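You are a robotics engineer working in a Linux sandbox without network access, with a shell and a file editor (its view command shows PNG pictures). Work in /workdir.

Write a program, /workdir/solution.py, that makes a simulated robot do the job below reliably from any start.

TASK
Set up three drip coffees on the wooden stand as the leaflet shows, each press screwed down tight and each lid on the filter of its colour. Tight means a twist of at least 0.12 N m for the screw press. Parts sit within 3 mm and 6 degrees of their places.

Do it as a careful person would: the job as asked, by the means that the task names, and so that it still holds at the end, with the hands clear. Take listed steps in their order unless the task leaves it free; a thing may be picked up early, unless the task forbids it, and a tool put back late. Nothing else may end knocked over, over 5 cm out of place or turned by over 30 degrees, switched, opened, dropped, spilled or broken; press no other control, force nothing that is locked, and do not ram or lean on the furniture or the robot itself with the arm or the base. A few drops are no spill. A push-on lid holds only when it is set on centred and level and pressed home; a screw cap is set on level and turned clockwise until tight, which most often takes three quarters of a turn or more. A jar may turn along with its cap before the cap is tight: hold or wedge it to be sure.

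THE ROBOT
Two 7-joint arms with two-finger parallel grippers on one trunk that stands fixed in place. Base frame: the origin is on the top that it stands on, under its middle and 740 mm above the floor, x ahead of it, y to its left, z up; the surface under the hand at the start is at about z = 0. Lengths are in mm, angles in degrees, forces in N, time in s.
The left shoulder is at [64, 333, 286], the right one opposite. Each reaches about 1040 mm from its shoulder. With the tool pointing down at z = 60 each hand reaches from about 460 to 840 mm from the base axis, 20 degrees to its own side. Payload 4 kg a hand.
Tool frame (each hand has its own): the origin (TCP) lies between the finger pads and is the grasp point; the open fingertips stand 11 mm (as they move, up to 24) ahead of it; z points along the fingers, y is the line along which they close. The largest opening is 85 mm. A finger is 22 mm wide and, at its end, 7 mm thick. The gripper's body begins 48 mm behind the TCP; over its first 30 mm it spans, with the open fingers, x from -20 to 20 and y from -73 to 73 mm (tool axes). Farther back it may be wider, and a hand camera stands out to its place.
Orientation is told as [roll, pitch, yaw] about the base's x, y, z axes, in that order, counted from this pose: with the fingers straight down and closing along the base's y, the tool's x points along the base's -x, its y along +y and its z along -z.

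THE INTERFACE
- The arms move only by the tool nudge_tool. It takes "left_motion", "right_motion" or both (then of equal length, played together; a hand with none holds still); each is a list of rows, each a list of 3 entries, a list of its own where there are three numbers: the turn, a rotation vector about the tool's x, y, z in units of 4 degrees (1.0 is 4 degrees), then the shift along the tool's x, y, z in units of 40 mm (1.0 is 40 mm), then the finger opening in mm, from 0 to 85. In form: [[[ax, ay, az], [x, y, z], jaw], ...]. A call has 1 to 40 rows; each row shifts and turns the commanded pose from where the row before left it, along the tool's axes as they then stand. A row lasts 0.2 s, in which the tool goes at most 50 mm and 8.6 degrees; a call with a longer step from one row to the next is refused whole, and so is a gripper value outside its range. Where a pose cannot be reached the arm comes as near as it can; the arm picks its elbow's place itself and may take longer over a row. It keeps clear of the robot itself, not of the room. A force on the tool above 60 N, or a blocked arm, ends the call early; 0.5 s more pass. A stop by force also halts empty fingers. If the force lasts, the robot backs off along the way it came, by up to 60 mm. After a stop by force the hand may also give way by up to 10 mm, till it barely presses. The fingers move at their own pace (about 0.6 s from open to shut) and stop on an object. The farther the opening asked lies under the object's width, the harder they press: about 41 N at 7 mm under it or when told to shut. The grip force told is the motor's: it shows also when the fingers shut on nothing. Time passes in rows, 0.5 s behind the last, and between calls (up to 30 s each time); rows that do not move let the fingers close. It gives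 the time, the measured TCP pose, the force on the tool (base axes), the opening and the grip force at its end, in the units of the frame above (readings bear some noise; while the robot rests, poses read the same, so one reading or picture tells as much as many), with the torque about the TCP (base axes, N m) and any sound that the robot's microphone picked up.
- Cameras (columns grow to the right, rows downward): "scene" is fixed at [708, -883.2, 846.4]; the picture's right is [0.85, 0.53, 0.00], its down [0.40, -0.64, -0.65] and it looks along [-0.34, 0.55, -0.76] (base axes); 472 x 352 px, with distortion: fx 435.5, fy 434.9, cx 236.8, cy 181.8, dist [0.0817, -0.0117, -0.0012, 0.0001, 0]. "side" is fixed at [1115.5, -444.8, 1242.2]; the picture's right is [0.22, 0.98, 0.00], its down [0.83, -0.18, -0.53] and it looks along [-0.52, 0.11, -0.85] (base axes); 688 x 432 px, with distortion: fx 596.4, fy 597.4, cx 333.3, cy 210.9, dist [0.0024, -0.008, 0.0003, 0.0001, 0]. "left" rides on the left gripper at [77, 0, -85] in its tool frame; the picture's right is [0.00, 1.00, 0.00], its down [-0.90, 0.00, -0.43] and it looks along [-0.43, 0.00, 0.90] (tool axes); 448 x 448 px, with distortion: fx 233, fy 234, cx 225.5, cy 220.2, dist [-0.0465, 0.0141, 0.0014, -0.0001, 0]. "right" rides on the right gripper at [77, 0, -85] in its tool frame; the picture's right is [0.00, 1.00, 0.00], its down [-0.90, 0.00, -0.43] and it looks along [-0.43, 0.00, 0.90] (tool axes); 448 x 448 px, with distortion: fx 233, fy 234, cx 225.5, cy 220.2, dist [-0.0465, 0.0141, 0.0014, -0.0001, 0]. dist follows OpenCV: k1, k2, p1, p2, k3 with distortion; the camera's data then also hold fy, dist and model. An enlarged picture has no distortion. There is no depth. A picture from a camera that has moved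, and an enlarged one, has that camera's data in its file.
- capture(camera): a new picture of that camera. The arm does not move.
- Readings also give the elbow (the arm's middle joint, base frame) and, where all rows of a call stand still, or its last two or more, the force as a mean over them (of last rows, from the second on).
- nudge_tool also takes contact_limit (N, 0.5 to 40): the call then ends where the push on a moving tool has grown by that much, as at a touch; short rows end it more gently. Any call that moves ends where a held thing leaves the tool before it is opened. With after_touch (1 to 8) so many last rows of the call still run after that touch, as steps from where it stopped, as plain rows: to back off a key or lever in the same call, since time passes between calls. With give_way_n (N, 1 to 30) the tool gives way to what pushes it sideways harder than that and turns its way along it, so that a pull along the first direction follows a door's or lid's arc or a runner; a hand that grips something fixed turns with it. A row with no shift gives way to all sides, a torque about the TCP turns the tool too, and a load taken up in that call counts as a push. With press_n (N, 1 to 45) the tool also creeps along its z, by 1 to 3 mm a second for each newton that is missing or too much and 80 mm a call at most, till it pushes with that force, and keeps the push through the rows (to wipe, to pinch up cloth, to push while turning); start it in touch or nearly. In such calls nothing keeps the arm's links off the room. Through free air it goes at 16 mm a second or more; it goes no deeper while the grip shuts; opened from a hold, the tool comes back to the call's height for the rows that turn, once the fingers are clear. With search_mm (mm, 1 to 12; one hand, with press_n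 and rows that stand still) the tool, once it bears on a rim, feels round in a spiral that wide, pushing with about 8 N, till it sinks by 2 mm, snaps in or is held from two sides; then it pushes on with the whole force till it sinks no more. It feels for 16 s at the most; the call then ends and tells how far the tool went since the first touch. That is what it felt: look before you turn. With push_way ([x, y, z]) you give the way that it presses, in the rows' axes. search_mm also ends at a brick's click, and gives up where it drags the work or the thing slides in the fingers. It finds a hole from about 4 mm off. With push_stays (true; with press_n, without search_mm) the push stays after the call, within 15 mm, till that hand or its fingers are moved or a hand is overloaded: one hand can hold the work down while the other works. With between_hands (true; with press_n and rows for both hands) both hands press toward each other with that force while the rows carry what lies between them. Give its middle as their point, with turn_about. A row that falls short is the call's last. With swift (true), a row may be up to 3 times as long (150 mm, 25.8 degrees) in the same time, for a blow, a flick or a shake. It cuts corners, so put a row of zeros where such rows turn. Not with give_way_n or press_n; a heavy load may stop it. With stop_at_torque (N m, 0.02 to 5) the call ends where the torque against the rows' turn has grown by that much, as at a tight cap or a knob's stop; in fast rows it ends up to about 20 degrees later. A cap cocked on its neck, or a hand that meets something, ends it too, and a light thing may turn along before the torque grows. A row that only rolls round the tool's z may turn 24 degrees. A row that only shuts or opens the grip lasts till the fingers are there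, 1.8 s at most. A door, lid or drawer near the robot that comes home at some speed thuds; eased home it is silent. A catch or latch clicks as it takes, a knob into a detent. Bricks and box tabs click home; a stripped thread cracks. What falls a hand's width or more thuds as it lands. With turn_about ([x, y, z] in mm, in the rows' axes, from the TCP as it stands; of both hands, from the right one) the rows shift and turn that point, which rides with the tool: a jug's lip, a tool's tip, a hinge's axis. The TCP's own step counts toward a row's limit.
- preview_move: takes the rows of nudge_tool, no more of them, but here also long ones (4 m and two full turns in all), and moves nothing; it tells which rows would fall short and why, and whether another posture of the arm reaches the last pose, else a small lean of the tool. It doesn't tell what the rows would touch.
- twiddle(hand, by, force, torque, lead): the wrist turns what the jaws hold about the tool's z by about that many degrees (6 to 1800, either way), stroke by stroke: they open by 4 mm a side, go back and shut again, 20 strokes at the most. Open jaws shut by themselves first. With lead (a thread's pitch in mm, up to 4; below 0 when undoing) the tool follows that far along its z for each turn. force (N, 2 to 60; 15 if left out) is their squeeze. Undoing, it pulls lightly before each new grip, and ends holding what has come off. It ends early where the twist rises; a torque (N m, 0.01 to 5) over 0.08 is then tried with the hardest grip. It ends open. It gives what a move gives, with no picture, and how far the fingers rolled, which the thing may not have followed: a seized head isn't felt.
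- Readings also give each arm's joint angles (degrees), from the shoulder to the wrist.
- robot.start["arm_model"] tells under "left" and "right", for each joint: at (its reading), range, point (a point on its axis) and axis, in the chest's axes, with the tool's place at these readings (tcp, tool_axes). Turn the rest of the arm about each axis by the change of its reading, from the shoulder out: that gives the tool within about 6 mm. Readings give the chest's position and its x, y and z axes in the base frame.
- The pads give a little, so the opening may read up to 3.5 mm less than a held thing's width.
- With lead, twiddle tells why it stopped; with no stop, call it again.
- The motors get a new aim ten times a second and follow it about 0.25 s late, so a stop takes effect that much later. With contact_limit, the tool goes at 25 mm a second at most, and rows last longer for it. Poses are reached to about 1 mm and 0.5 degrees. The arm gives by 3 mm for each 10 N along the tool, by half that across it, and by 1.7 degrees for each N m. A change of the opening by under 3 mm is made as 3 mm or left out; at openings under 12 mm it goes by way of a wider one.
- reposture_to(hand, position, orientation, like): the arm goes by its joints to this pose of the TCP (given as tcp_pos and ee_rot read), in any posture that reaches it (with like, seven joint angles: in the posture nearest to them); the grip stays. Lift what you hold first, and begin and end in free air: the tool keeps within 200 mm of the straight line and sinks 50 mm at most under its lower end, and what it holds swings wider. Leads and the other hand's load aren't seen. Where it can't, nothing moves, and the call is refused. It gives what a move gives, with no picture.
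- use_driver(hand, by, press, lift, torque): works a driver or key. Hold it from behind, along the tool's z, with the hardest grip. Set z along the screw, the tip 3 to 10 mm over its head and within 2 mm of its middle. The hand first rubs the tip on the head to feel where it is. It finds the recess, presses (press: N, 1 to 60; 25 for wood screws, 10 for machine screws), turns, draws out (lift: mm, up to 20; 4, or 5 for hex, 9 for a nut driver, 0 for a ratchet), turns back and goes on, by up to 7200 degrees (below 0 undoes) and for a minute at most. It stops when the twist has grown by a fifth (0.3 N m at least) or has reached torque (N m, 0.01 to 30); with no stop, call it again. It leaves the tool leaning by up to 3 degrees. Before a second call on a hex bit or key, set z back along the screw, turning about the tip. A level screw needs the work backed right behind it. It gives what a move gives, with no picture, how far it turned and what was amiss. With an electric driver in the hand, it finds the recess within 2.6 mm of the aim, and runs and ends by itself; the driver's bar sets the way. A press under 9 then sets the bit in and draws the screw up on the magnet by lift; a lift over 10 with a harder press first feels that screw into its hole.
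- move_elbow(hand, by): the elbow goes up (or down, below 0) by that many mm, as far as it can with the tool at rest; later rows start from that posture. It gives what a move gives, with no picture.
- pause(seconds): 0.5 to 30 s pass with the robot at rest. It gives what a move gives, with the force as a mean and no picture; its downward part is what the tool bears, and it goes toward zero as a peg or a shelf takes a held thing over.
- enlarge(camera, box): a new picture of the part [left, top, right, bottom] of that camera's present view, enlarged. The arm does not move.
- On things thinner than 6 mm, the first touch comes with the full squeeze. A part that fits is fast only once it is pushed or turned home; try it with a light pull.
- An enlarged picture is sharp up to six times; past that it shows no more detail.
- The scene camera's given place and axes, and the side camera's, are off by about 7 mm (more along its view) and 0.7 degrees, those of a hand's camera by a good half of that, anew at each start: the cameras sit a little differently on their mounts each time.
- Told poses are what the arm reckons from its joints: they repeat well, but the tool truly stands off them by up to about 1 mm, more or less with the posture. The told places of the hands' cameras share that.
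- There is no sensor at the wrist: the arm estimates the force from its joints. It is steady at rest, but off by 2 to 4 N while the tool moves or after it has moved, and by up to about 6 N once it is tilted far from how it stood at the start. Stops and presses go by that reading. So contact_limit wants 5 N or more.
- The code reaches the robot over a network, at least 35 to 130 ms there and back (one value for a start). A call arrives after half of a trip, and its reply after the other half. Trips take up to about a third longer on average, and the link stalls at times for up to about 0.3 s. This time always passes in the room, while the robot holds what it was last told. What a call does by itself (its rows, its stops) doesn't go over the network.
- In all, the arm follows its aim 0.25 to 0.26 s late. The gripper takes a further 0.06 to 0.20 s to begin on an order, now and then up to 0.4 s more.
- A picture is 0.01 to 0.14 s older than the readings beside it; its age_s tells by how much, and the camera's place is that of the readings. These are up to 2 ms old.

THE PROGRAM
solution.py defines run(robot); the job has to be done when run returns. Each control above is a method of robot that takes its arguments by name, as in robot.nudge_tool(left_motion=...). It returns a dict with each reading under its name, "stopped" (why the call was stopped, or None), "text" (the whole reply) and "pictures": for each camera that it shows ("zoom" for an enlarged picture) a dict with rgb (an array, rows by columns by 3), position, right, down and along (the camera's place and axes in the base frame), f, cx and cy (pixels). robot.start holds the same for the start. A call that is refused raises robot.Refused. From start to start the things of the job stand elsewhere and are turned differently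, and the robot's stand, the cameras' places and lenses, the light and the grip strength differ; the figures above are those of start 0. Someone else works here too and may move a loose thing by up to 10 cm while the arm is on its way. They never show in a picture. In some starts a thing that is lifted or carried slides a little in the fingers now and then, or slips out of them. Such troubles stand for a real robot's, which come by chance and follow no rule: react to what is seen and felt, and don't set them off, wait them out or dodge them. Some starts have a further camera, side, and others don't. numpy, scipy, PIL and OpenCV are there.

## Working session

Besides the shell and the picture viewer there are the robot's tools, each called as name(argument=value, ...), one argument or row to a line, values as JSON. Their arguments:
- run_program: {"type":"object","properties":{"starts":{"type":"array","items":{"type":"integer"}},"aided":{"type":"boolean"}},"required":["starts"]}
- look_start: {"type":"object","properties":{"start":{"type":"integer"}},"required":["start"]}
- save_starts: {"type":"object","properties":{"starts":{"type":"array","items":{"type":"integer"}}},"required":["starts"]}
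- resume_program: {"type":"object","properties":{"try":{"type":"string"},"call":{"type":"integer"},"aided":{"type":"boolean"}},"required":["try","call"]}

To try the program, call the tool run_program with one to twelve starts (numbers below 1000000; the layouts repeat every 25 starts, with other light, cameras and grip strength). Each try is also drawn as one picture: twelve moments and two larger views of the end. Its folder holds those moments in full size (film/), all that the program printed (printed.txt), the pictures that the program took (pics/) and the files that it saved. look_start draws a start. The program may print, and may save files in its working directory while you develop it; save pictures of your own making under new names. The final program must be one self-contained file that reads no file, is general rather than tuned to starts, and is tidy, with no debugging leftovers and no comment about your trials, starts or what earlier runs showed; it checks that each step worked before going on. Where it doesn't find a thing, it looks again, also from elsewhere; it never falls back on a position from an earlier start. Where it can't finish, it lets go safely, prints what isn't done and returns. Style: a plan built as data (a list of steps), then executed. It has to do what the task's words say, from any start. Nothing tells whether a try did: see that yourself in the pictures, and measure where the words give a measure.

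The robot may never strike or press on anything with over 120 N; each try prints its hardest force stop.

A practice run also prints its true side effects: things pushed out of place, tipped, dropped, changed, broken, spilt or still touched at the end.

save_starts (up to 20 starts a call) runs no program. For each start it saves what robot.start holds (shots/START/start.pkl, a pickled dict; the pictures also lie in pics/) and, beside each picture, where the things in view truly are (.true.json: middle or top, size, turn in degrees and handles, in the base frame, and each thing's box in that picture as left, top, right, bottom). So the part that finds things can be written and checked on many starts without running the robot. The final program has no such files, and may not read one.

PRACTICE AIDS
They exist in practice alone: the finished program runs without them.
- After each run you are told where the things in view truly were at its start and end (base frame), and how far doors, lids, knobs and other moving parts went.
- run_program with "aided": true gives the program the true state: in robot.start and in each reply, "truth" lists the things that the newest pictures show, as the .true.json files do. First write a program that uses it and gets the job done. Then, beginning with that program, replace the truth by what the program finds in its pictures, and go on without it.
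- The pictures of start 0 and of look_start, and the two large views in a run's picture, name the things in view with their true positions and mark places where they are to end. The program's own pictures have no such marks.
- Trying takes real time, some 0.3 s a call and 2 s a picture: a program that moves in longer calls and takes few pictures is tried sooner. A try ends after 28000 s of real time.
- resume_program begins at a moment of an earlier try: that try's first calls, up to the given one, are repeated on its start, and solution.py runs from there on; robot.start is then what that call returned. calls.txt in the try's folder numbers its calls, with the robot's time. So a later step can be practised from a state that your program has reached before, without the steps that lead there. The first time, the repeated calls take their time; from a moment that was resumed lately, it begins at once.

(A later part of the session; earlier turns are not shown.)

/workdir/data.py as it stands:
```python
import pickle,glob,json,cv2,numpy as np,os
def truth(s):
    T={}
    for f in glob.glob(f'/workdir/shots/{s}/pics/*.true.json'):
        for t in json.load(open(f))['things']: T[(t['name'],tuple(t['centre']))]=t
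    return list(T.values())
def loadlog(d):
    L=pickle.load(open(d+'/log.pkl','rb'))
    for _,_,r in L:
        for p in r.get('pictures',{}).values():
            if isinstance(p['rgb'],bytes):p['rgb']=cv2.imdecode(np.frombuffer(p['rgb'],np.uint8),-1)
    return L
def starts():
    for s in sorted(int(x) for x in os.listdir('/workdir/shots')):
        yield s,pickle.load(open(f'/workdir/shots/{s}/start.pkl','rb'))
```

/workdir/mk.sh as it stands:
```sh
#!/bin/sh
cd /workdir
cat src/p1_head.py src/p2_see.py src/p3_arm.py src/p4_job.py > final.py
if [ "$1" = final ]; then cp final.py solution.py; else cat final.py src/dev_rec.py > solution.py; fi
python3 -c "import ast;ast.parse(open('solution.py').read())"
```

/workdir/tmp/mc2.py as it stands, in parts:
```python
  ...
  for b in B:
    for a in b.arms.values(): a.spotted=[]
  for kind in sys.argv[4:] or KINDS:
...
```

```bash
cd /workdir && cat src/p2_see.py | head -330
```

```text
# ------------------------------------------------------------------ the parts

def ring(radius, height, centre=(0.0, 0.0), count=60, first=0.0):
    """Points and tangents along a level circle."""
    a = np.radians(first + np.linspace(0, 360, count, endpoint=False))
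    return np.c_[centre[0] + radius * np.cos(a), centre[1] + radius * np.sin(a), np.full(count, height),
                 -np.sin(a), np.cos(a), np.zeros(count)]


def stroke(a, b, count=20):
    """Points and tangents along a line, short of its ends."""
    way = np.subtract(b, a)
    return np.c_[a + np.linspace(0.12, 0.88, count)[:, None] * way, np.tile(unit(way), (count, 1))]


def outline(corners, count=20):
    return np.vstack([stroke(a, b, count) for a, b in zip(corners, corners[1:] + corners[:1])])


def rectangle(x, y, z):
    return [(-x, -y, z), (x, -y, z), (x, y, z), (-x, y, z)]


@dataclass(frozen=True)
class Kind:
    """A kind of part, measured from the middle of its foot."""
    radius: float
    height: float
    rings: tuple        # (radius, height) of its sharp round edges, the plainest first
    core: tuple         # (radius, height) of the body that hides edges behind it
    solids: tuple       # (radius, height) of cylinders that together hold it

    @property
    def edges(self):
        return np.vstack([ring(*edge) for edge in self.rings])


KINDS = {
    "glass": Kind(33.0, 85.0, ((24.7, 23.4), (33.0, 84.5), (29.95, 84.5)), (0.0, 0.0), ((33, 85),)),
    "filter": Kind(44.5, 60.0, ((44.05, 8.3), (30.5, 59.5), (27.3, 59.5)), (31.3, 58.5), ((44.5, 60),)),
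    "press": Kind(26.0, 46.0, ((26.0, 2.65),), (9.0, 46.0), ((26, 4), (12, 46))),
    "lid": Kind(32.5, 34.0, ((32.5, 7.7), (27.0, 15.25), (7.9, 32.3)), (0.0, 0.0), ((32.5, 20), (12, 34))),
}
PALE_KINDS, COLOURS = ("glass", "press"), ("red", "gold", "teal")
PRESS_HOLES = np.vstack([ring(10.0, 3.0, count=8), ring(16.25, 3.0, count=14, first=9.0), ring(22.5, 3.0, count=20)])[:, :3]
EAR_RADIUS, EAR_HEIGHT = 37.5, 47.5


@dataclass(frozen=True)
class Lie:
    """A way in which a part lies when it has fallen over, and which of its edges then show from above."""
    tilt: float
    middle: float       # height of its middle over the table
    rings: tuple
    arcs: tuple = ()    # rings of which only the upper half shows
    sides: tuple = ()   # (radius, height) at both ends of each straight piece of its outline

    @property
    def edges(self):
        return np.vstack([ring(*edge, count=40) for edge in self.rings]
                         + [ring(*edge, count=40)[11:30] for edge in self.arcs]
                         + [stroke((0, side * a[0], a[1]), (0, side * b[0], b[1])) for a, b in self.sides for side in (-1, 1)])


FILTER_SIDE = ((26.2, 0.3),), ((42.9, 6.1), (43.8, 9.2), (30.2, 60.4)), (((30.4, 12), (30.5, 45)),)
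LIES = {
    "glass": [Lie(86.0, 30.0, ((32.0, 85.3),), ((25.0, 24.3), (23.6, 9.5), (25.8, 0.0)), (((26.0, 0), (33.1, 85)),))],
    "filter": [Lie(105.0, 37.0, *FILTER_SIDE), Lie(92.0, 43.5, *FILTER_SIDE), Lie(180.0, 30.0, ((43.0, 7.0), (26.3, 0.0)))],
    "press": [Lie(112.0, 16.0, ((26.0, 0.0),), ((26.0, 3.0),), (((5.8, 10), (5.8, 30)),))],
    "lid": [Lie(136.0, 18.0, ((32.8, 6.4), (26.6, 1.0), (23.3, -0.5)))],
}


def lying(kind, tilt, middle):
    """The pose of a tilted part whose middle is at this height over the origin."""
    return frame((0, 0, middle), pitch=tilt) @ frame((0, 0, -KINDS[kind].height / 2))


STAND_HALF, STAND_TOP = (175.0, 53.0), 22.0
HOLLOWS, HOLLOW_RADIUS, HOLLOW_FLOOR = (-115.0, 0.0, 115.0), 30.1, 11.0
STAND_EDGES = np.vstack([outline(rectangle(*STAND_HALF, STAND_TOP), 50)]
                        + [ring(HOLLOW_RADIUS, STAND_TOP, (x, 0.0)) for x in HOLLOWS])

LEAFLET_HALF, LEAFLET_RUN, LEAFLET_TOP, LEAFLET_DEPTH = 210.0, 152.0, 265.0, 195.0


def on_leaflet(across, up):
    """Points of the leaflet's face, across in -1..1 and up in 0..1, from the middle of its lower edge."""
    across, up = np.broadcast_arrays(across, up)
    return np.stack([across * LEAFLET_HALF, up * LEAFLET_RUN, up * LEAFLET_TOP], axis=-1)


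@dataclass(eq=False)
class Thing:
    kind: str
    colour: str
    pose: np.ndarray
    placed: bool = False

    def __str__(self):
        return f"{self.colour} {self.kind}".strip()

    @property
    def fallen(self):
        return tilt_of(self.pose) > 60

    @property
    def astray_on_stand(self):
        return self.pose[2, 3] > 5 and not self.placed and not self.fallen

    @property
    def body(self):
        """The upright cylinder round it."""
        radius, height = KINDS[self.kind].radius, KINDS[self.kind].height
        if self.fallen:
            return level(self.pose @ frame((0, 0, height / 2)), 0), np.hypot(radius, height / 2), 2 * radius
        return self.pose, radius, height

    @property
    def solids(self):
        """Upright cylinders (x, y, z, radius, height) that together hold it."""
        pose, *whole = self.body
        return [(*pose[:3, 3], *size) for size in ([whole] if self.fallen else KINDS[self.kind].solids)]


def hull(pose, radius, height, margin=0.0):
    """Points round a cylinder."""
    return apply(pose, np.vstack([ring(radius + margin, level, count=16)[:, :3] for level in (0, height)]))


# ------------------------------------------------------------------ pictures

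def camera_pose(picture):
    pose = np.eye(4)
    pose[:3, :3] = Rotation.from_matrix(np.c_[picture["right"], picture["down"], picture["along"]]).as_matrix()
    pose[:3, 3] = picture["position"]
    return pose


def pinhole(lens, pose, points):
    """Pixels of points for a camera at this pose; far outside the picture for those it cannot show."""
    local = (points - pose[:3, 3]) @ pose[:3, :3]
    depth = np.maximum(local[..., 2], 1e-3)
    x, y = np.clip(local[..., 0] / depth, -2, 2), np.clip(local[..., 1] / depth, -2, 2)
    k1, k2, p1, p2, _ = lens.get("dist", (0, 0, 0, 0, 0))
    rr = x * x + y * y
    bulge = 1 + k1 * rr + k2 * rr * rr
    x, y = x * bulge + 2 * p1 * x * y + p2 * (rr + 2 * x * x), y * bulge + 2 * p2 * x * y + p1 * (rr + 2 * y * y)
    return np.stack([lens["cx"] + lens["f"] * x, lens["cy"] + lens.get("fy", lens["f"]) * y], axis=-1)


def sample(image, pixels):
    """Values of an image at pixels of any shape."""
    flat = pixels.reshape(-1, 2).astype(np.float32)
    padded = np.resize(flat, (len(flat) // 1024 + 1, 1024, 2))
    values = cv2.remap(image, padded, None, cv2.INTER_LINEAR, borderMode=cv2.BORDER_REPLICATE)
    return values.reshape(-1, *image.shape[2:])[:len(flat)].reshape(pixels.shape[:-1] + image.shape[2:])


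def closed(image, radius):
    """The image with its dark spots up to this radius filled in."""
    return cv2.morphologyEx(image, cv2.MORPH_CLOSE, cv2.getStructuringElement(cv2.MORPH_ELLIPSE, (2 * int(radius) + 1,) * 2))


def colour_masks(rgb):
    """Which pixels look like which material; hues are taken relative to the green table."""
    shade = cv2.GaussianBlur(rgb.astype(np.float32), (0, 0), 0.6) + 2
    red, blue = np.log(shade[..., 0] / shade[..., 1]), np.log(shade[..., 2] / shade[..., 1])
    green = (red < -0.08) & (red > -0.45) & (blue < -0.03) & (blue > -0.45) & (shade[..., 1] > 60)
    table = [np.median(c[green]) for c in (red, blue, shade[..., 1])] if green.mean() > 0.05 else (-0.14, -0.19, 170)
    red, blue, light = red - table[0], blue - table[1], shade.max(axis=2) / table[2]
    masks = {"table": (abs(red) < 0.075) & (abs(blue) < 0.15) & (light > 0.35),
             "red": (red > 0.7) & (blue > -0.3) & (light > 0.15),
             "gold": (red > 0.2) & (blue < -0.5) & (light > 0.25),
             "teal": (red < -0.35) & (light > 0.15),
             "wood": (red > 0.3) & (red < 0.8) & (blue > -0.45) & (blue < 0.1) & (light > 0.2),
             "black": (abs(red - 0.16) < 0.2) & (blue > -0.12) & (light < 0.6),
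             "pale": (red > 0.075) & (red < 0.3) & (blue > -0.25) & (light > 0.5)}
    masks["print"] = masks["red"] | masks["gold"] | masks["teal"] | masks["wood"]
    return {name: mask.astype(np.float32) for name, mask in masks.items()}


class View:
    """A picture of a hand's camera, with the tool's pose, the camera's place on it and the fingers' opening."""

    def __init__(self, picture, tool, mount, opening):
        self.lens, self.rgb = picture, np.ascontiguousarray(picture["rgb"])
        self.tool, self.pose, self.opening = tool, tool @ mount, opening
        lab = cv2.cvtColor(self.rgb, cv2.COLOR_RGB2LAB).astype(np.float32) * np.float32([1, 2, 2])
        self.lab = cv2.GaussianBlur(lab, (0, 0), 0.8)
        self.masks = colour_masks(self.rgb)

    def project(self, points):
        return pinhole(self.lens, self.pose, points)

    def scale(self, point):
        """Pixels to the mm at a point."""
        return self.lens["f"] / max((point - self.pose[:3, 3]) @ self.pose[:3, 2], 1.0)

    def shows(self, points):
        """Which points lie in the picture and not behind the gripper."""
        pixels = self.project(points)
        shown = np.all((pixels > 1) & (pixels < np.array(self.rgb.shape[1::-1]) - 2), axis=-1)
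        eye, local = apply(inv(self.tool), self.pose[:3, 3]), apply(inv(self.tool), points)
        for face in (12.0, -12.0):
            share = np.minimum((eye[0] - face) / np.maximum(eye[0] - local[..., 0], 1e-3), 1.0)
            x, y, z = np.moveaxis(eye + (local - eye) * share[..., None], -1, 0)
            out, back = abs(y) - self.opening / 2, tip_ahead(self.opening) + 1.5 - z
            finger = (back > 0) & (out > -1.5) & (out < 16 + 1.2 * np.maximum(back - 25, 0))
            shown &= ~((x < 13) & (finger | (z < -38)))
        return shown

    def look_up(self, mask, points):
        return sample(self.masks[mask], self.project(points))

    def edge_field(self, blur):
        """The direction of the edges as doubled angles, of length near 1 where there is one."""
        image = cv2.GaussianBlur(self.lab, (0, 0), blur)
        return doubled_angles(image, 1.5 / (1 + blur))


def doubled_angles(image, floor):
    gx, gy = cv2.Sobel(image, -1, 1, 0) / 8, cv2.Sobel(image, -1, 0, 1) / 8
    power = (gx * gx + gy * gy).sum(axis=2)
    field = np.dstack([(gx * gx - gy * gy).sum(axis=2), (2 * gx * gy).sum(axis=2)])
    return field / (power + floor * np.sqrt(power) + floor ** 2)[..., None]


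def behind(view, points, pose, radius, height):
    """Which points an upright cylinder at this pose hides."""
    eye, local = apply(inv(pose), view.pose[:3, 3]), apply(inv(pose), points)
    levels = np.linspace(np.clip(local[:, 2] + 2, 0, None), height, 12)
    share = ((levels - local[:, 2]) / (eye[2] - local[:, 2]))[..., None]
    return (local[:, 2] < height) & (norm((local + share * (eye - local))[..., :2], axis=-1) < radius).any(axis=0)


# ------------------------------------------------------------------ fitting edges

def edge_pixels(view, edges, poses):
    """Pixels and normals of a model's edges at one or many poses."""
    turn, place = np.swapaxes(poses[..., :3, :3], -1, -2), poses[..., None, :3, 3]
    pixels = view.project(edges[:, :3] @ turn + place)
    tangents = unit(view.project((edges[:, :3] + 0.3 * edges[:, 3:]) @ turn + place) - pixels)
    return pixels, tangents[..., ::-1] * [1, -1]


def best_match(view, edges, poses, blur):
    """Of many poses, the one whose edges run along those of the picture."""
    field, scores = view.edge_field(max(0.7, blur * view.scale(poses[0][:3, 3]))), []
    for some in np.array_split(poses, len(poses) // 2000 + 1):
        pixels, normals = edge_pixels(view, edges, some)
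        found, nx, ny = sample(field, pixels), normals[..., 0], normals[..., 1]
        scores.append((found[..., 0] * (nx * nx - ny * ny) + found[..., 1] * 2 * nx * ny).mean(axis=1))
    return poses[np.concatenate(scores).argmax()]


def find_edges(view, edges, pose, window):
    """The model's points that have an edge of the picture near, with its pixels and normals."""
    pixels, normals = edge_pixels(view, edges, pose)
    reach = max(2.0, window * view.scale(pose[:3, 3]))
    steps = np.arange(-np.ceil(2 * reach) - 1, np.ceil(2 * reach) + 2) / 2
    profile = sample(view.lab, pixels[:, None] + normals[:, None] * steps[:, None])
    slope = norm(profile[:, 2:] - profile[:, :-2], axis=2)
    peak, each = slope.argmax(axis=1), np.arange(len(edges))
    good = (peak > 0) & (peak < slope.shape[1] - 1) & (slope[each, peak] > 1.5)
    peak = np.clip(peak, 1, slope.shape[1] - 2)
    before, top, after = (slope[each, peak + k] for k in (-1, 0, 1))
    offset = steps[peak + 1] + 0.25 * (before - after) / np.minimum(before - 2 * top + after, -1e-6)
    return edges[good, :3], (pixels + normals * offset[:, None])[good], normals[good]


def misfit(view, camera, pose, found):
    """How far found edges lie off the model, in mm."""
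    points, pixels, normals = found
    return ((pinhole(view.lens, camera, apply(pose, points)) - pixels) * normals).sum(axis=1) / view.scale(pose[:3, 3])


def fit_edges(view, edges, pose, slack, windows=(1.5, 0.9, 0.6)):
    """Fits a pose that may be off by about slack (shift, turn). Also gives the share of edges that agree."""
    move, grain = np.zeros(6), max(0.2, 0.5 / view.scale(pose[:3, 3]))
    for window in windows:
        found = find_edges(view, edges, pose @ small_move(move), window)
        move = least_squares(
            lambda six: np.r_[misfit(view, view.pose, pose @ small_move(six), found), 0.3 * six / slack],
            move, loss="soft_l1" if window > 1 else "cauchy", f_scale=grain, x_scale=slack, max_nfev=15).x
    pose = pose @ small_move(move)
    return pose, np.sum(abs(misfit(view, view.pose, pose, found)) < 1.5 * grain) / max(len(edges), 1)


def grid_of_poses(pose, x=(0,), y=(0,), z=(0,), yaw=(0,), pitch=(0,), roll=(0,)):
    """The pose, shifted and turned along its own axes in all these ways."""
    values = np.array(list(itertools.product(x, y, z, yaw, pitch, roll)), float)
    moves = np.tile(np.eye(4), (len(values), 1, 1))
    moves[:, :3, :3] = Rotation.from_euler("ZYX", values[:, 3:], degrees=True).as_matrix()
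    moves[:, :3, 3] = values[:, :3]
    return pose @ moves


def span(reach, step):
    return np.arange(-round(reach / step), round(reach / step) + 1) * step


def visible_edges(view, edges, pose, hiders=()):
    """The edges that neither the gripper nor one of the cylinders (pose, radius, height) hides."""
    points = apply(pose, edges[:, :3])
    shown = view.shows(points)
    for hider in hiders:
        shown &= ~behind(view, points, *hider)
    return edges[shown]


# ------------------------------------------------------------------ finding things

WORK_AREA = (np.arange(-100.0, 950.0, 2.0), np.arange(-780.0, 420.0, 2.0))


def level_grid(xs, ys, height):
    x, y = np.meshgrid(xs, ys)
    return np.dstack([x, y, np.full(x.shape, height)])


class Layer:
    """A picture laid out on a level plane over the work area."""
    OFFSETS = level_grid(span(60, 2), span(60, 2), 0)
    RADII, DOUBLED = norm(OFFSETS, axis=2), 2 * np.arctan2(OFFSETS[..., 1], OFFSETS[..., 0])

    def __init__(self, view, height):
        points = level_grid(*WORK_AREA, height)
        self.view, self.pixels, self.shown = view, view.project(points), view.shows(points).astype(np.float32)
```

```bash
cd /workdir && sed -i 's/for a in b.arms.values(): a.spotted=\[\]/for a in b.arms.values():\n        a.spotted=[]; a.rests=[a.rest]/' tmp/mc2.py && (timeout 3000 python3 tmp/mc2.py fallen 1 40 press lid > tmp/mc2_a.txt 2>&1 &) ; (timeout 3000 python3 tmp/mc2.py up 2 40 > tmp/mc2_b.txt 2>&1 &) ; awk '/^def lay/{f=1} /^# ---- dev recorder/{f=0} f' runs/030_start77/solution.py > tmp/laycode.py; tail -15 tmp/laycode.py; grep -n "^import random" runs/030_start77/solution.py; grep -n "^L=" runs/028_*/solution.py runs/029_*/solution.py | head
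```

```text
    for t in [t for t in job.room.things if t.fallen]:
        was=round(tilt_of(t.pose)); job.stand_up(t)
        arm=job.camera_over(t.pose[:3,3]+170*UP); t.pose=level(job.measure(arm,t,12)[1],0)
        print('  stood up',t,was)
    if job.missing(): print('missing',job.missing()); job.missing=lambda:[]
L=[('filter',101),('filter',101)]
PLAN=PLAN[:3]+[st for i,a in enumerate(L) for st in [('lay '+a[0],i,lay,a)]+[('invert',i,invert,())]*(a[1]==101)+[('again',i+10,again,())]]
TRIES=3

_said=set()
def print(*a):
    t=' '.join(map(str,a))[:70]
    if t not in _said or 'stood' in t: _said.add(t); _bi.print(t)


1799:import random
runs/028_start75/solution.py:1843:L=[('filter',100),('press',88),('lid',103),('glass',86),('filter',101),('lid',103),('press',88)]
runs/028_start76/solution.py:1843:L=[('filter',100),('press',88),('lid',103),('glass',86),('filter',101),('lid',103),('press',88)]
runs/028_start78/solution.py:1843:L=[('filter',100),('press',88),('lid',103),('glass',86),('filter',101),('lid',103),('press',88)]
runs/028_start80/solution.py:1843:L=[('filter',100),('press',88),('lid',103),('glass',86),('filter',101),('lid',103),('press',88)]
runs/028_start83/solution.py:1843:L=[('filter',100),('press',88),('lid',103),('glass',86),('filter',101),('lid',103),('press',88)]
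runs/029_start75/solution.py:1853:L=[('filter',101),('press',88),('lid',103),('filter',101),('press',88),('glass',86)]
runs/029_start77/solution.py:1853:L=[('filter',101),('press',88),('lid',103),('filter',101),('press',88),('glass',86)]
runs/029_start81/solution.py:1853:L=[('filter',101),('press',88),('lid',103),('filter',101),('press',88),('glass',86)]
runs/029_start85/solution.py:1853:L=[('filter',101),('press',88),('lid',103),('filter',101),('press',88),('glass',86)]
```

```bash
cd /workdir && sed -i "s/^L=.*/L=[('press',88)]*4\nSIDE_GRIPS['press']=SIDE_GRIPS['press'][1:]/" tmp/laycode.py && (cat final.py; echo "import random"; cat tmp/laycode.py src/dev_rec.py) > solution.py && python3 -c "import ast;ast.parse(open('solution.py').read())"
```

```text
(no output)
```

run_program(
  starts=[176,178,181],
  aided=true,
)

```text
start 176: the program ran to its end; ended at 628 s after 301 calls; force stops 0; side effects: none; picture: runs/034_start176/film.png
truly, at the start (base frame, mm): coffee stand middle [339.0, -184.0, 11.0], turned -46.0 degrees; milk glass middle [346.0, -4.0, 43.0], turned 64.0 degrees; red drip filter middle [200.0, 47.0, 30.0], turned 115.0 degrees; red filter lid middle [737.0, -272.0, 17.0], turned 58.0 degrees; milk glass middle [430.0, -109.0, 43.0], turned -96.0 degrees; gold drip filter middle [173.0, 199.0, 30.0], turned -45.0 degrees; gold filter lid middle [704.0, -452.0, 17.0], turned 154.0 degrees; milk glass middle [413.0, 73.0, 43.0], turned 139.0 degrees; teal drip filter middle [130.0, -178.0, 30.0], turned -118.0 degrees; teal filter lid middle [469.0, -472.0, 17.0], turned -106.0 degrees; screw press middle [527.0, -187.0, 23.0], turned -49.0 degrees; screw press middle [393.0, -381.0, 23.0], turned 142.0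 degrees; screw press middle [541.0, -77.0, 23.0], turned 62.0 degrees; leaflet middle [589.0, 130.0, 133.0], turned -47.0 degrees
truly, at the end (base frame, mm): coffee stand middle [339.0, -184.0, 11.0], turned -46.0 degrees; milk glass middle [346.0, -4.0, 43.0], turned 64.0 degrees; red drip filter middle [200.0, 47.0, 30.0], turned 115.0 degrees; red filter lid middle [737.0, -272.0, 17.0], turned 58.0 degrees; milk glass middle [430.0, -109.0, 43.0], turned -96.0 degrees; gold drip filter middle [173.0, 199.0, 30.0], turned -45.0 degrees; gold filter lid middle [704.0, -452.0, 17.0], turned 154.0 degrees; milk glass middle [413.0, 73.0, 43.0], turned 139.0 degrees; teal drip filter middle [130.0, -178.0, 30.0], turned -118.0 degrees; teal filter lid middle [469.0, -472.0, 17.0], turned -106.0 degrees; screw press middle [540.0, -196.0, 18.0], turned 162.0 degrees; screw press middle [393.0, -381.0, 23.0], turned 142.0 degrees; screw press middle [523.0, -107.0, 13.0], turned 58.0 degrees; leaflet middle [589.0, 130.0, 133.0], turned -47.0 degrees
again: the fingers met something on their way to the press
lay press: the left arm finds no clear way
Not done: again; lay press; again; lay press; again; again

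start 178: the program ran to its end; ended at 803 s after 473 calls; force stops 0; side effects: none; picture: runs/034_start178/film.png
truly, at the start (base frame, mm): coffee stand middle [289.0, -135.0, 11.0], turned -45.0 degrees; milk glass middle [424.0, 82.0, 43.0], turned 44.0 degrees; red drip filter middle [113.0, 47.0, 30.0], turned -34.0 degrees; red filter lid middle [640.0, -192.0, 17.0], turned -139.0 degrees; milk glass middle [330.0, 149.0, 43.0], turned -146.0 degrees; gold drip filter middle [200.0, 239.0, 30.0], turned -64.0 degrees; gold filter lid middle [438.0, -104.0, 17.0], turned -40.0 degrees; milk glass middle [515.0, -12.0, 43.0], turned 59.0 degrees; teal drip filter middle [359.0, -26.0, 30.0], turned -138.0 degrees; teal filter lid middle [220.0, -274.0, 17.0], turned -124.0 degrees; screw press middle [453.0, -466.0, 23.0], turned 81.0 degrees; screw press middle [449.0, -324.0, 23.0], turned 75.0 degrees; screw press middle [558.0, -87.0, 23.0], turned -41.0 degrees; leaflet middle [555.0, 172.0, 133.0], turned -46.0 degrees
truly, at the end (base frame, mm): coffee stand middle [289.0, -135.0, 11.0], turned -45.0 degrees; milk glass middle [424.0, 82.0, 43.0], turned 44.0 degrees; red drip filter middle [113.0, 47.0, 30.0], turned -34.0 degrees; red filter lid middle [640.0, -192.0, 17.0], turned -139.0 degrees; milk glass middle [330.0, 149.0, 43.0], turned -146.0 degrees; gold drip filter middle [200.0, 239.0, 30.0], turned -64.0 degrees; gold filter lid middle [438.0, -104.0, 17.0], turned -40.0 degrees; milk glass middle [515.0, -12.0, 43.0], turned 59.0 degrees; teal drip filter middle [359.0, -26.0, 30.0], turned -138.0 degrees; teal filter lid middle [220.0, -274.0, 17.0], turned -124.0 degrees; screw press middle [408.0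, -574.0, 13.0], turned -22.0 degrees; screw press middle [449.0, -337.0, 18.0], turned 90.0 degrees; screw press middle [618.0, -265.0, 18.0], turned 123.0 degrees; leaflet middle [555.0, 172.0, 133.0], turned -46.0 degrees
lay press: the right arm was stopped: stopped in row 17 (right hand): 
again: the fingers met something on their way to the press
again: the fingers did not get the press
lay press: the left arm finds no clear way
missing [('press', '')]
Not done: again; lay press

start 181: the program ran to its end; ended at 607 s after 317 calls; force stops 0; side effects: none; picture: runs/034_start181/film.png
truly, at the start (base frame, mm): coffee stand middle [372.0, -203.0, 11.0], turned -47.0 degrees; milk glass middle [210.0, -217.0, 43.0], turned -174.0 degrees; red drip filter middle [130.0, -82.0, 30.0], turned 126.0 degrees; red filter lid middle [582.0, -217.0, 17.0], turned 43.0 degrees; milk glass middle [735.0, -299.0, 43.0], turned -95.0 degrees; gold drip filter middle [226.0, 105.0, 30.0], turned 23.0 degrees; gold filter lid middle [507.0, -464.0, 17.0], turned -163.0 degrees; milk glass middle [493.0, -14.0, 43.0], turned 45.0 degrees; teal drip filter middle [302.0, -308.0, 30.0], turned 49.0 degrees; teal filter lid middle [642.0, -519.0, 17.0], turned -98.0 degrees; screw press middle [379.0, -420.0, 23.0], turned 63.0 degrees; screw press middle [572.0, -376.0, 23.0], turned 137.0 degrees; screw press middle [431.0, -91.0, 23.0], turned -156.0 degrees; leaflet middle [631.0, 71.0, 133.0], turned -46.0 degrees
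truly, at the end (base frame, mm): coffee stand middle [372.0, -203.0, 11.0], turned -47.0 degrees; milk glass middle [210.0, -217.0, 43.0], turned -174.0 degrees; red drip filter middle [130.0, -82.0, 30.0], turned 126.0 degrees; red filter lid middle [582.0, -217.0, 17.0], turned 43.0 degrees; milk glass middle [735.0, -299.0, 43.0], turned -95.0 degrees; gold drip filter middle [226.0, 105.0, 30.0], turned 23.0 degrees; gold filter lid middle [507.0, -464.0, 17.0], turned -163.0 degrees; milk glass middle [493.0, -14.0, 43.0], turned 45.0 degrees; teal drip filter middle [302.0, -308.0, 30.0], turned 49.0 degrees; teal filter lid middle [642.0, -519.0, 17.0], turned -98.0 degrees; screw press middle [382.0, -432.0, 18.0], turned 133.0 degrees; screw press middle [578.0, -381.0, 18.0], turned -50.0 degrees; screw press middle [416.0, -64.0, 13.0], turned 154.0 degrees
again: the fingers met something on their way to the press
missing [('press', '')]
All three coffees are set up.
```

```bash
cd /workdir && for n in 176 178 181; do echo == $n; grep -E "###|## stand_up|find_fallen|choose_side" runs/034_start$n/lines.txt | cut -c1-200 | tail -n +4 | head -40; done; cat tmp/mc2_a.txt tmp/mc2_b.txt
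```

```text
== 176
### lay ('press', 88) cpu 28
  # find_fallen press at [ 536. -192.] [539.4,-197.3,18.4] yaw 114 tilt 110.0 TRUE [540.0, -198.0] z-20.0 yaw 162.0 tilt 107
### again () cpu 32
## stand_up press [530.7,-177.5,26.3] yaw 114 tilt 110.0
  # choose_side_grasp right press polar [ -1. 544.  38. -65. -30.   0.] -> [ 14. 579.  47. -74.  40.   0.] [721.6,-361.8,18.0] yaw -60 tilt 40.0 of 89
### TROUBLE the fingers met something on their way to the press
### recover  cpu 38
  # find_fallen press at [ 312. -652.] None
  # find_fallen press at [ 540. -196.] [538.8,-196.9,18.4] yaw 113 tilt 110.4 TRUE [540.0, -198.0] z-20.0 yaw 162.0 tilt 107
### again () cpu 44
## stand_up press [530.2,-177.1,26.4] yaw 113 tilt 110.4
  # choose_side_grasp right press polar [  4. 523.  39. 110.  20.   0.] -> [ 24. 609.  44.  66. -50.   0.] [616.3,-323.0,18.0] yaw -90 tilt 40.0 of 57
### TROUBLE the fingers met something on their way to the press
### recover  cpu 51
  # find_fallen press at [ 312. -650.] None
  # find_fallen press at [ 540. -196.] [539.0,-197.1,19.1] yaw 113 tilt 109.6 TRUE [540.0, -198.0] z-20.0 yaw 162.0 tilt 107
### again () cpu 57
## stand_up press [530.4,-177.2,26.9] yaw 113 tilt 109.6
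  # choose_side_grasp right press polar [ -1. 542.  39. -65. -30.  -0.] -> [ 14. 579.  47. -74.  40.   0.] [721.6,-361.8,18.0] yaw -60 tilt 40.0 of 89
### TROUBLE the fingers met something on their way to the press
### recover  cpu 61
  # find_fallen press at [ 316. -656.] None
  # find_fallen press at [ 540. -196.] [538.7,-196.1,19.8] yaw 114 tilt 110.6 TRUE [539.0, -197.0] z-20.0 yaw 162.0 tilt 107
### put_back  cpu 67
### lay ('press', 88) cpu 67
### TROUBLE the left arm finds no clear way
### recover  cpu 67
### lay ('press', 88) cpu 67
### TROUBLE the left arm finds no clear way
### recover  cpu 67
### lay ('press', 88) cpu 67
### TROUBLE the left arm finds no clear way
### recover  cpu 67
### put_back  cpu 67
### again () cpu 67
## stand_up press [530.0,-176.5,27.9] yaw 114 tilt 110.6
  # choose_side_grasp right press polar [  4. 525.  41. 110.  21.   0.] -> [ 24. 609.  44.  66. -50.   0.] [616.3,-323.0,18.0] yaw -90 tilt 40.0 of 57
### TROUBLE the fingers met something on their way to the press
### recover  cpu 74
  # find_fallen press at [ 314. -650.] None
== 178
### lay ('press', 88) cpu 27
### TROUBLE the right arm was stopped: stopped in row 17 (right hand): the held thing left the tool; the commanded pose is now the measured one
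### recover  cpu 28
  # find_fallen press at [ 624. -770.] None
  # find_fallen press at [ 436. -780.] None
  # find_fallen press at [ 622. -268.] [616.8,-265.1,19.2] yaw 171 tilt 110.0 TRUE [618.0, -266.0] z-20.0 yaw 124.0 tilt 107
### lay ('press', 88) cpu 35
  # find_fallen press at [ 476. -484.] None
  # find_fallen press at [ 624. -780.] None
  # find_fallen press at [ 422. -780.] [411.0,-782.3,17.1] yaw 45 tilt 111.2
### again () cpu 45
## stand_up press [595.4,-261.9,27.1] yaw 171 tilt 110.0
  # choose_side_grasp right press polar [  4. 665.  40. -13. -20.  -0.] -> [  33.  575.   44. -123.   50.    0.] [541.3,-256.4,18.0] yaw -90 tilt 40.0 of 55
### TROUBLE the fingers met something on their way to the press
### recover  cpu 47
  # find_fallen press at [ 484. -472.] [480.5,-478.4,13.1] yaw 59 tilt 115.6 TRUE [481.0, -478.0] z-19.0 yaw -31.0 tilt 116
### again () cpu 50
## stand_up press [426.3,-767.2,25.4] yaw 45 tilt 111.2
  # choose_side_grasp right press polar [-68. 615.  36. -68. -31.   0.] -> [-32. 530.  47. -88.  40.   0.] [411.0,-782.3,18.0] yaw -120 tilt 40.0 of 78
### TROUBLE the fingers did not get the press
### recover  cpu 56
  # find_fallen press at [ 406. -780.] None
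  # find_fallen press at [ 206. -580.] None
  # find_fallen press at [ 280. -654.] None
  # find_fallen press at [ 160. -534.] None
  # find_fallen press at [ 474. -490.] [480.4,-478.1,13.5] yaw 59 tilt 115.4 TRUE [481.0, -478.0] z-19.0 yaw -31.0 tilt 116
  # find_fallen press at [ 618. -258.] [616.3,-264.9,20.6] yaw 171 tilt 111.7 TRUE [618.0, -265.0] z-20.0 yaw 124.0 tilt 107
### again () cpu 77
## stand_up press [491.1,-460.2,23.4] yaw 59 tilt 115.4
  # choose_side_grasp right press polar [-37. 440.  34.  96.  25.  -0.] -> [  6. 545.  44.  54. -50.   0.] [480.4,-478.1,18.0] yaw -120 tilt 40.0 of 77
### TROUBLE the fingers met something on their way to the press
### recover  cpu 82
  # find_fallen press at [ 478. -484.] [480.7,-478.3,12.8] yaw 59 tilt 114.9 TRUE [481.0, -478.0] z-19.0 yaw -31.0 tilt 116
### put_back  cpu 85
### lay ('press', 88) cpu 85
### TROUBLE the left arm finds no clear way
### recover  cpu 85
### lay ('press', 88) cpu 85
### TROUBLE the left arm finds no clear way
### recover  cpu 85
== 181
### lay ('press', 88) cpu 28
  # find_fallen press at [414. -74.] [416.2,-67.0,12.6] yaw 65 tilt 114.9 TRUE [417.0, -67.0] z-19.0 yaw 155.0 tilt 116
### again () cpu 32
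## stand_up press [424.9,-48.0,22.3] yaw 65 tilt 114.9
  # choose_side_grasp left press polar [-64. 629.  32. -51. -35.   0.] -> [-62. 518.  47.  62.  40.   0.] [500.4,-129.3,18.0] yaw 0 tilt 40.0 of 21
### TROUBLE the fingers met something on their way to the press
### recover  cpu 37
  # find_fallen press at [416. -70.] [417.7,-66.3,13.0] yaw 65 tilt 114.5 TRUE [418.0, -66.0] z-19.0 yaw 155.0 tilt 116
### again () cpu 40
## stand_up press [426.6,-47.4,22.6] yaw 65 tilt 114.5
  # choose_side_grasp right press polar [ 18. 384.  33.  47.  25. -12.] -> [ 69. 412.  44.  81. -50.  -0.] [417.7,-66.3,18.0] yaw -30 tilt 40.0 of 26
### TROUBLE the fingers met something on their way to the press
### recover  cpu 44
  # find_fallen press at [414. -70.] None
  # find_fallen press at [ -96. -242.] None
  # find_fallen press at [466. 238.] None
  # find_fallen press at [ 148. -500.] None
  # find_fallen press at [ 428. -780.] None
  # find_fallen press at [ 208. -578.] None
  # find_fallen press at [438. 284.] None
  # find_fallen press at [ 182. -532.] None
  # find_fallen press at [-100.  294.] None
  # find_fallen press at [ 244. -610.] None
  # find_fallen press at [472. 290.] None
  # find_fallen press at [ 770. -144.] None
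  # find_fallen press at [ 282. -634.] None
### again () cpu 118
### lay ('press', 88) cpu 118
### again () cpu 120
### lay ('press', 88) cpu 120
### again () cpu 123
### lay ('press', 88) cpu 123
### again () cpu 123
### clear_hands  cpu 123
press {('stand', 'none'): 5, ('stand', 'ok'): 16, ('stand', 'relay'): 3, ('thing', 'none'): 4, ('thing', 'ok'): 11, ('thing', 'relay'): 1}
lid {('stand', 'none'): 19, ('stand', 'ok'): 5, ('stand', 'relay'): 11, ('thing', 'none'): 1, ('thing', 'ok'): 1, ('thing', 'relay'): 3}
glass {('leaflet', 'ok'): 2, ('stand', 'ok'): 24, ('thing', 'ok'): 14}
filter {('leaflet', 'ok'): 2, ('robot', 'none'): 3, ('robot', 'ok'): 3, ('stand', 'ok'): 30, ('thing', 'ok'): 2}
press {('leaflet', 'none'): 1, ('leaflet', 'ok'): 1, ('stand', 'none'): 1, ('stand', 'ok'): 21, ('thing', 'ok'): 16}
lid {('stand', 'ok'): 33, ('thing', 'ok'): 7}
```

```bash
cd /workdir && cat tmp/pic.py; grep -n -B6 -A3 "411.0,-782.3" runs/034_start178/lines.txt | cut -c1-220 | head -24; grep -n -B12 -A3 "414. -70.\] None" runs/034_start181/lines.txt | cut -c1-220; grep -n -B4 "TROUBLE the fingers met" runs/034_start176/lines.txt | cut -c1-260 | head -12
```

```text
import sys; sys.path.insert(0,'/workdir')
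from data import *
d=sys.argv[1]; L=loadlog('runs/'+d); ims=[]
for i in sys.argv[2:]:
    n,kw,r=L[int(i)]; im=list(r['pictures'].values())[0]['rgb'][...,::-1].copy(); cv2.putText(im,i,(4,18),0,.6,(0,0,255),2); ims.append(im)
while len(ims)%3: ims.append(ims[0]*0)
cv2.imwrite('/workdir/tmp/o.png',np.vstack([np.hstack(ims[k:k+3]) for k in range(0,len(ims),3)]))
184-122 nudge r 13  t 206.3 [562.3, -732.3, 170.4] [0.2, 0.2, 141.2] F [0.8, 2.7, 0.5] Tz -0.26 w 85.2 0.0 q [-17, 14, -7] 
185-123 enlarge {'camera': 'right', 'box': [112, 0, 342, 230]} 
186-  # find_fallen press at [ 624. -780.] None
187-124 capture {'camera': 'right'} 
188-126 nudge r 8  t 211.7 [373.1, -720.2, 170.5] [0.1, 0.0, 128.7] F [1.1, 1.3, -0.4] Tz 0.08 w 85.2 0.1 q [-17, 11, -9] 
189-127 enlarge {'camera': 'right', 'box': [113, 0, 343, 230]} 
190:  # find_fallen press at [ 422. -780.] [411.0,-782.3,17.1] yaw 45 tilt 111.2
191-### again () cpu 45
192-## stand_up press [595.4,-261.9,27.1] yaw 171 tilt 110.0
193-  # choose_side_grasp right press polar [  4. 665.  40. -13. -20.  -0.] -> [  33.  575.   44. -123.   50.    0.] [541.3,-256.4,18.0] yaw -90 tilt 40.0 of 55
--
206-136 move_ r 0 {'hand': 'right', 'by': 300} t 232.3 [578.0, -337.4, 279.5] [0.1, -0.2, -103.0] F [1.7, 0.8, -0.2] Tz -0.05 w 85.2 0.1 q [-20, 10, 70] 
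207-138 nudge r 14  t 235.8 [410.1, -446.6, 169.5] [-0.1, 0.0, 161.2] F [3.0, -0.4, -1.4] Tz -0.19 w 85.2 0.1 q [5, -2, 2] 
208-139 enlarge {'camera': 'right', 'box': [113, 0, 347, 234]} 
209-  # find_fallen press at [ 484. -472.] [480.5,-478.4,13.1] yaw 59 tilt 115.6 TRUE [481.0, -478.0] z-19.0 yaw -31.0 tilt 116
210-### again () cpu 50
211-## stand_up press [426.3,-767.2,25.4] yaw 45 tilt 111.2
212:  # choose_side_grasp right press polar [-68. 615.  36. -68. -31.   0.] -> [-32. 530.  47. -88.  40.   0.] [411.0,-782.3,18.0] yaw -120 tilt 40.0 of 78
213-141 nudge r 21  t 248.1 [407.8, -785.7, 100.7] [-0.1, -31.3, 44.7] F [4.7, 1.8, 1.2] Tz 0.1 w 25.6 0.0 q [22, -46, -46] 
214-142 nudge r 13 {'contact_limit': 7} t 251.3 [407.7, -785.6, 35.8] [-0.1, -31.3, 44.7] F [1.7, 1.3, 1.2] Tz -0.12 w 25.6 0.0 q [20, -48, -42] 
215-143 nudge r 1  t 252.5 [407.7, -785.6, 35.5] [-0.2, -31.3, 44.7] F [1.7, 1.3, 1.1] Tz -0.13 w 0.0 29.6 q [20, -48, -42] 
158-### again () cpu 40
159-## stand_up press [426.6,-47.4,22.6] yaw 65 tilt 114.5
160-  # choose_side_grasp right press polar [ 18. 384.  33.  47.  25. -12.] -> [ 69. 412.  44.  81. -50.  -0.] [417.7,-66.3,18.0] yaw -30 tilt 40.0 of 26
161-111 nudge r 7  t 239.2 [419.7, -70.7, 99.1] [-12.1, 24.5, -115.2] F [-0.2, 0.2, 1.5] Tz 0.19 w 25.6 0.1 q [-18, -37, 81] 
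162-112 nudge r 14 {'contact_limit': 7} t 241.8 [420.9, -70.3, 63.1] [-12.1, 24.5, -115.2] F [0.5, -0.7, 0.2] Tz 0.21 w 25.6 0.1 q [-21, -38, 84] {'stopped': "stopped in row 10 (right hand): the force on the tool changed
163-### TROUBLE the fingers met something on their way to the press
164-### recover  cpu 44
165-113 nudge r 3  t 243.1 [420.6, -70.9, 123.4] [-12.1, 24.5, -115.2] F [0.3, 0.1, 0.3] Tz 0.2 w 25.6 0.1 q [-17, -35, 77] 
166-115 nudge r 12  t 246.4 [448.2, -118.5, 280.2] [0.2, 0.0, -72.4] F [-0.2, 0.0, -0.2] Tz 0.14 w 85.2 0.0 q [-9, 3, 76] 
167-116 capture {'camera': 'right'} 
168-118 nudge r 13  t 251.8 [354.7, -114.0, 170.2] [-0.1, 0.1, -143.5] F [0.6, -0.5, -0.4] Tz 0.17 w 85.2 0.0 q [6, -3, 3] 
169-119 enlarge {'camera': 'right', 'box': [107, 0, 335, 228]} 
170:  # find_fallen press at [414. -70.] None
171-120 capture {'camera': 'right'} 
172-122 nudge r 13  t 257.6 [364.3, -8.3, 280.3] [-0.3, -0.2, 147.6] F [-0.2, -0.2, 0.4] Tz 0.21 w 85.2 0.0 q [19, -7, -72] 
173-123 capture {'camera': 'right'} 
149-## stand_up press [530.7,-177.5,26.3] yaw 114 tilt 110.0
150-  # choose_side_grasp right press polar [ -1. 544.  38. -65. -30.   0.] -> [ 14. 579.  47. -74.  40.   0.] [721.6,-361.8,18.0] yaw -60 tilt 40.0 of 89
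151-94 nudge r 14  t 170.3 [541.6, -201.9, 102.8] [0.3, -30.3, 113.6] F [1.9, 0.9, 1.5] Tz 0.34 w 25.6 0.1 q [-14, -20, -56] 
152-95 nudge r 14 {'contact_limit': 7} t 173.3 [541.5, -202.3, 59.8] [0.3, -30.3, 113.6] F [0.3, -0.2, 3.0] Tz 0.17 w 26.0 0.3 q [-15, -19, -55] {'stopped': "stopped in row 12 (right hand): the force on the tool changed by as much as was asked; the commanded p
153:### TROUBLE the fingers met something on their way to the press
--
174-## stand_up press [530.2,-177.1,26.4] yaw 113 tilt 110.4
175-  # choose_side_grasp right press polar [  4. 523.  39. 110.  20.   0.] -> [ 24. 609.  44.  66. -50.   0.] [616.3,-323.0,18.0] yaw -90 tilt 40.0 of 57
176-110 nudge r 20  t 208.6 [539.5, -198.7, 104.3] [0.2, 20.3, -66.5] F [-1.3, -0.1, 0.4] Tz 0.14 w 26.0 0.1 q [-62, 33, 79] 
177-111 nudge r 14 {'contact_limit': 7} t 211.5 [539.7, -198.2, 62.8] [0.1, 20.4, -66.5] F [-0.4, 0.0, 0.4] Tz 0.16 w 26.0 0.3 q [-59, 35, 79] {'stopped': "stopped in row 11 (right hand): the force on the tool changed by as much as was asked; the commanded pos
178:### TROUBLE the fingers met something on their way to the press
--
```

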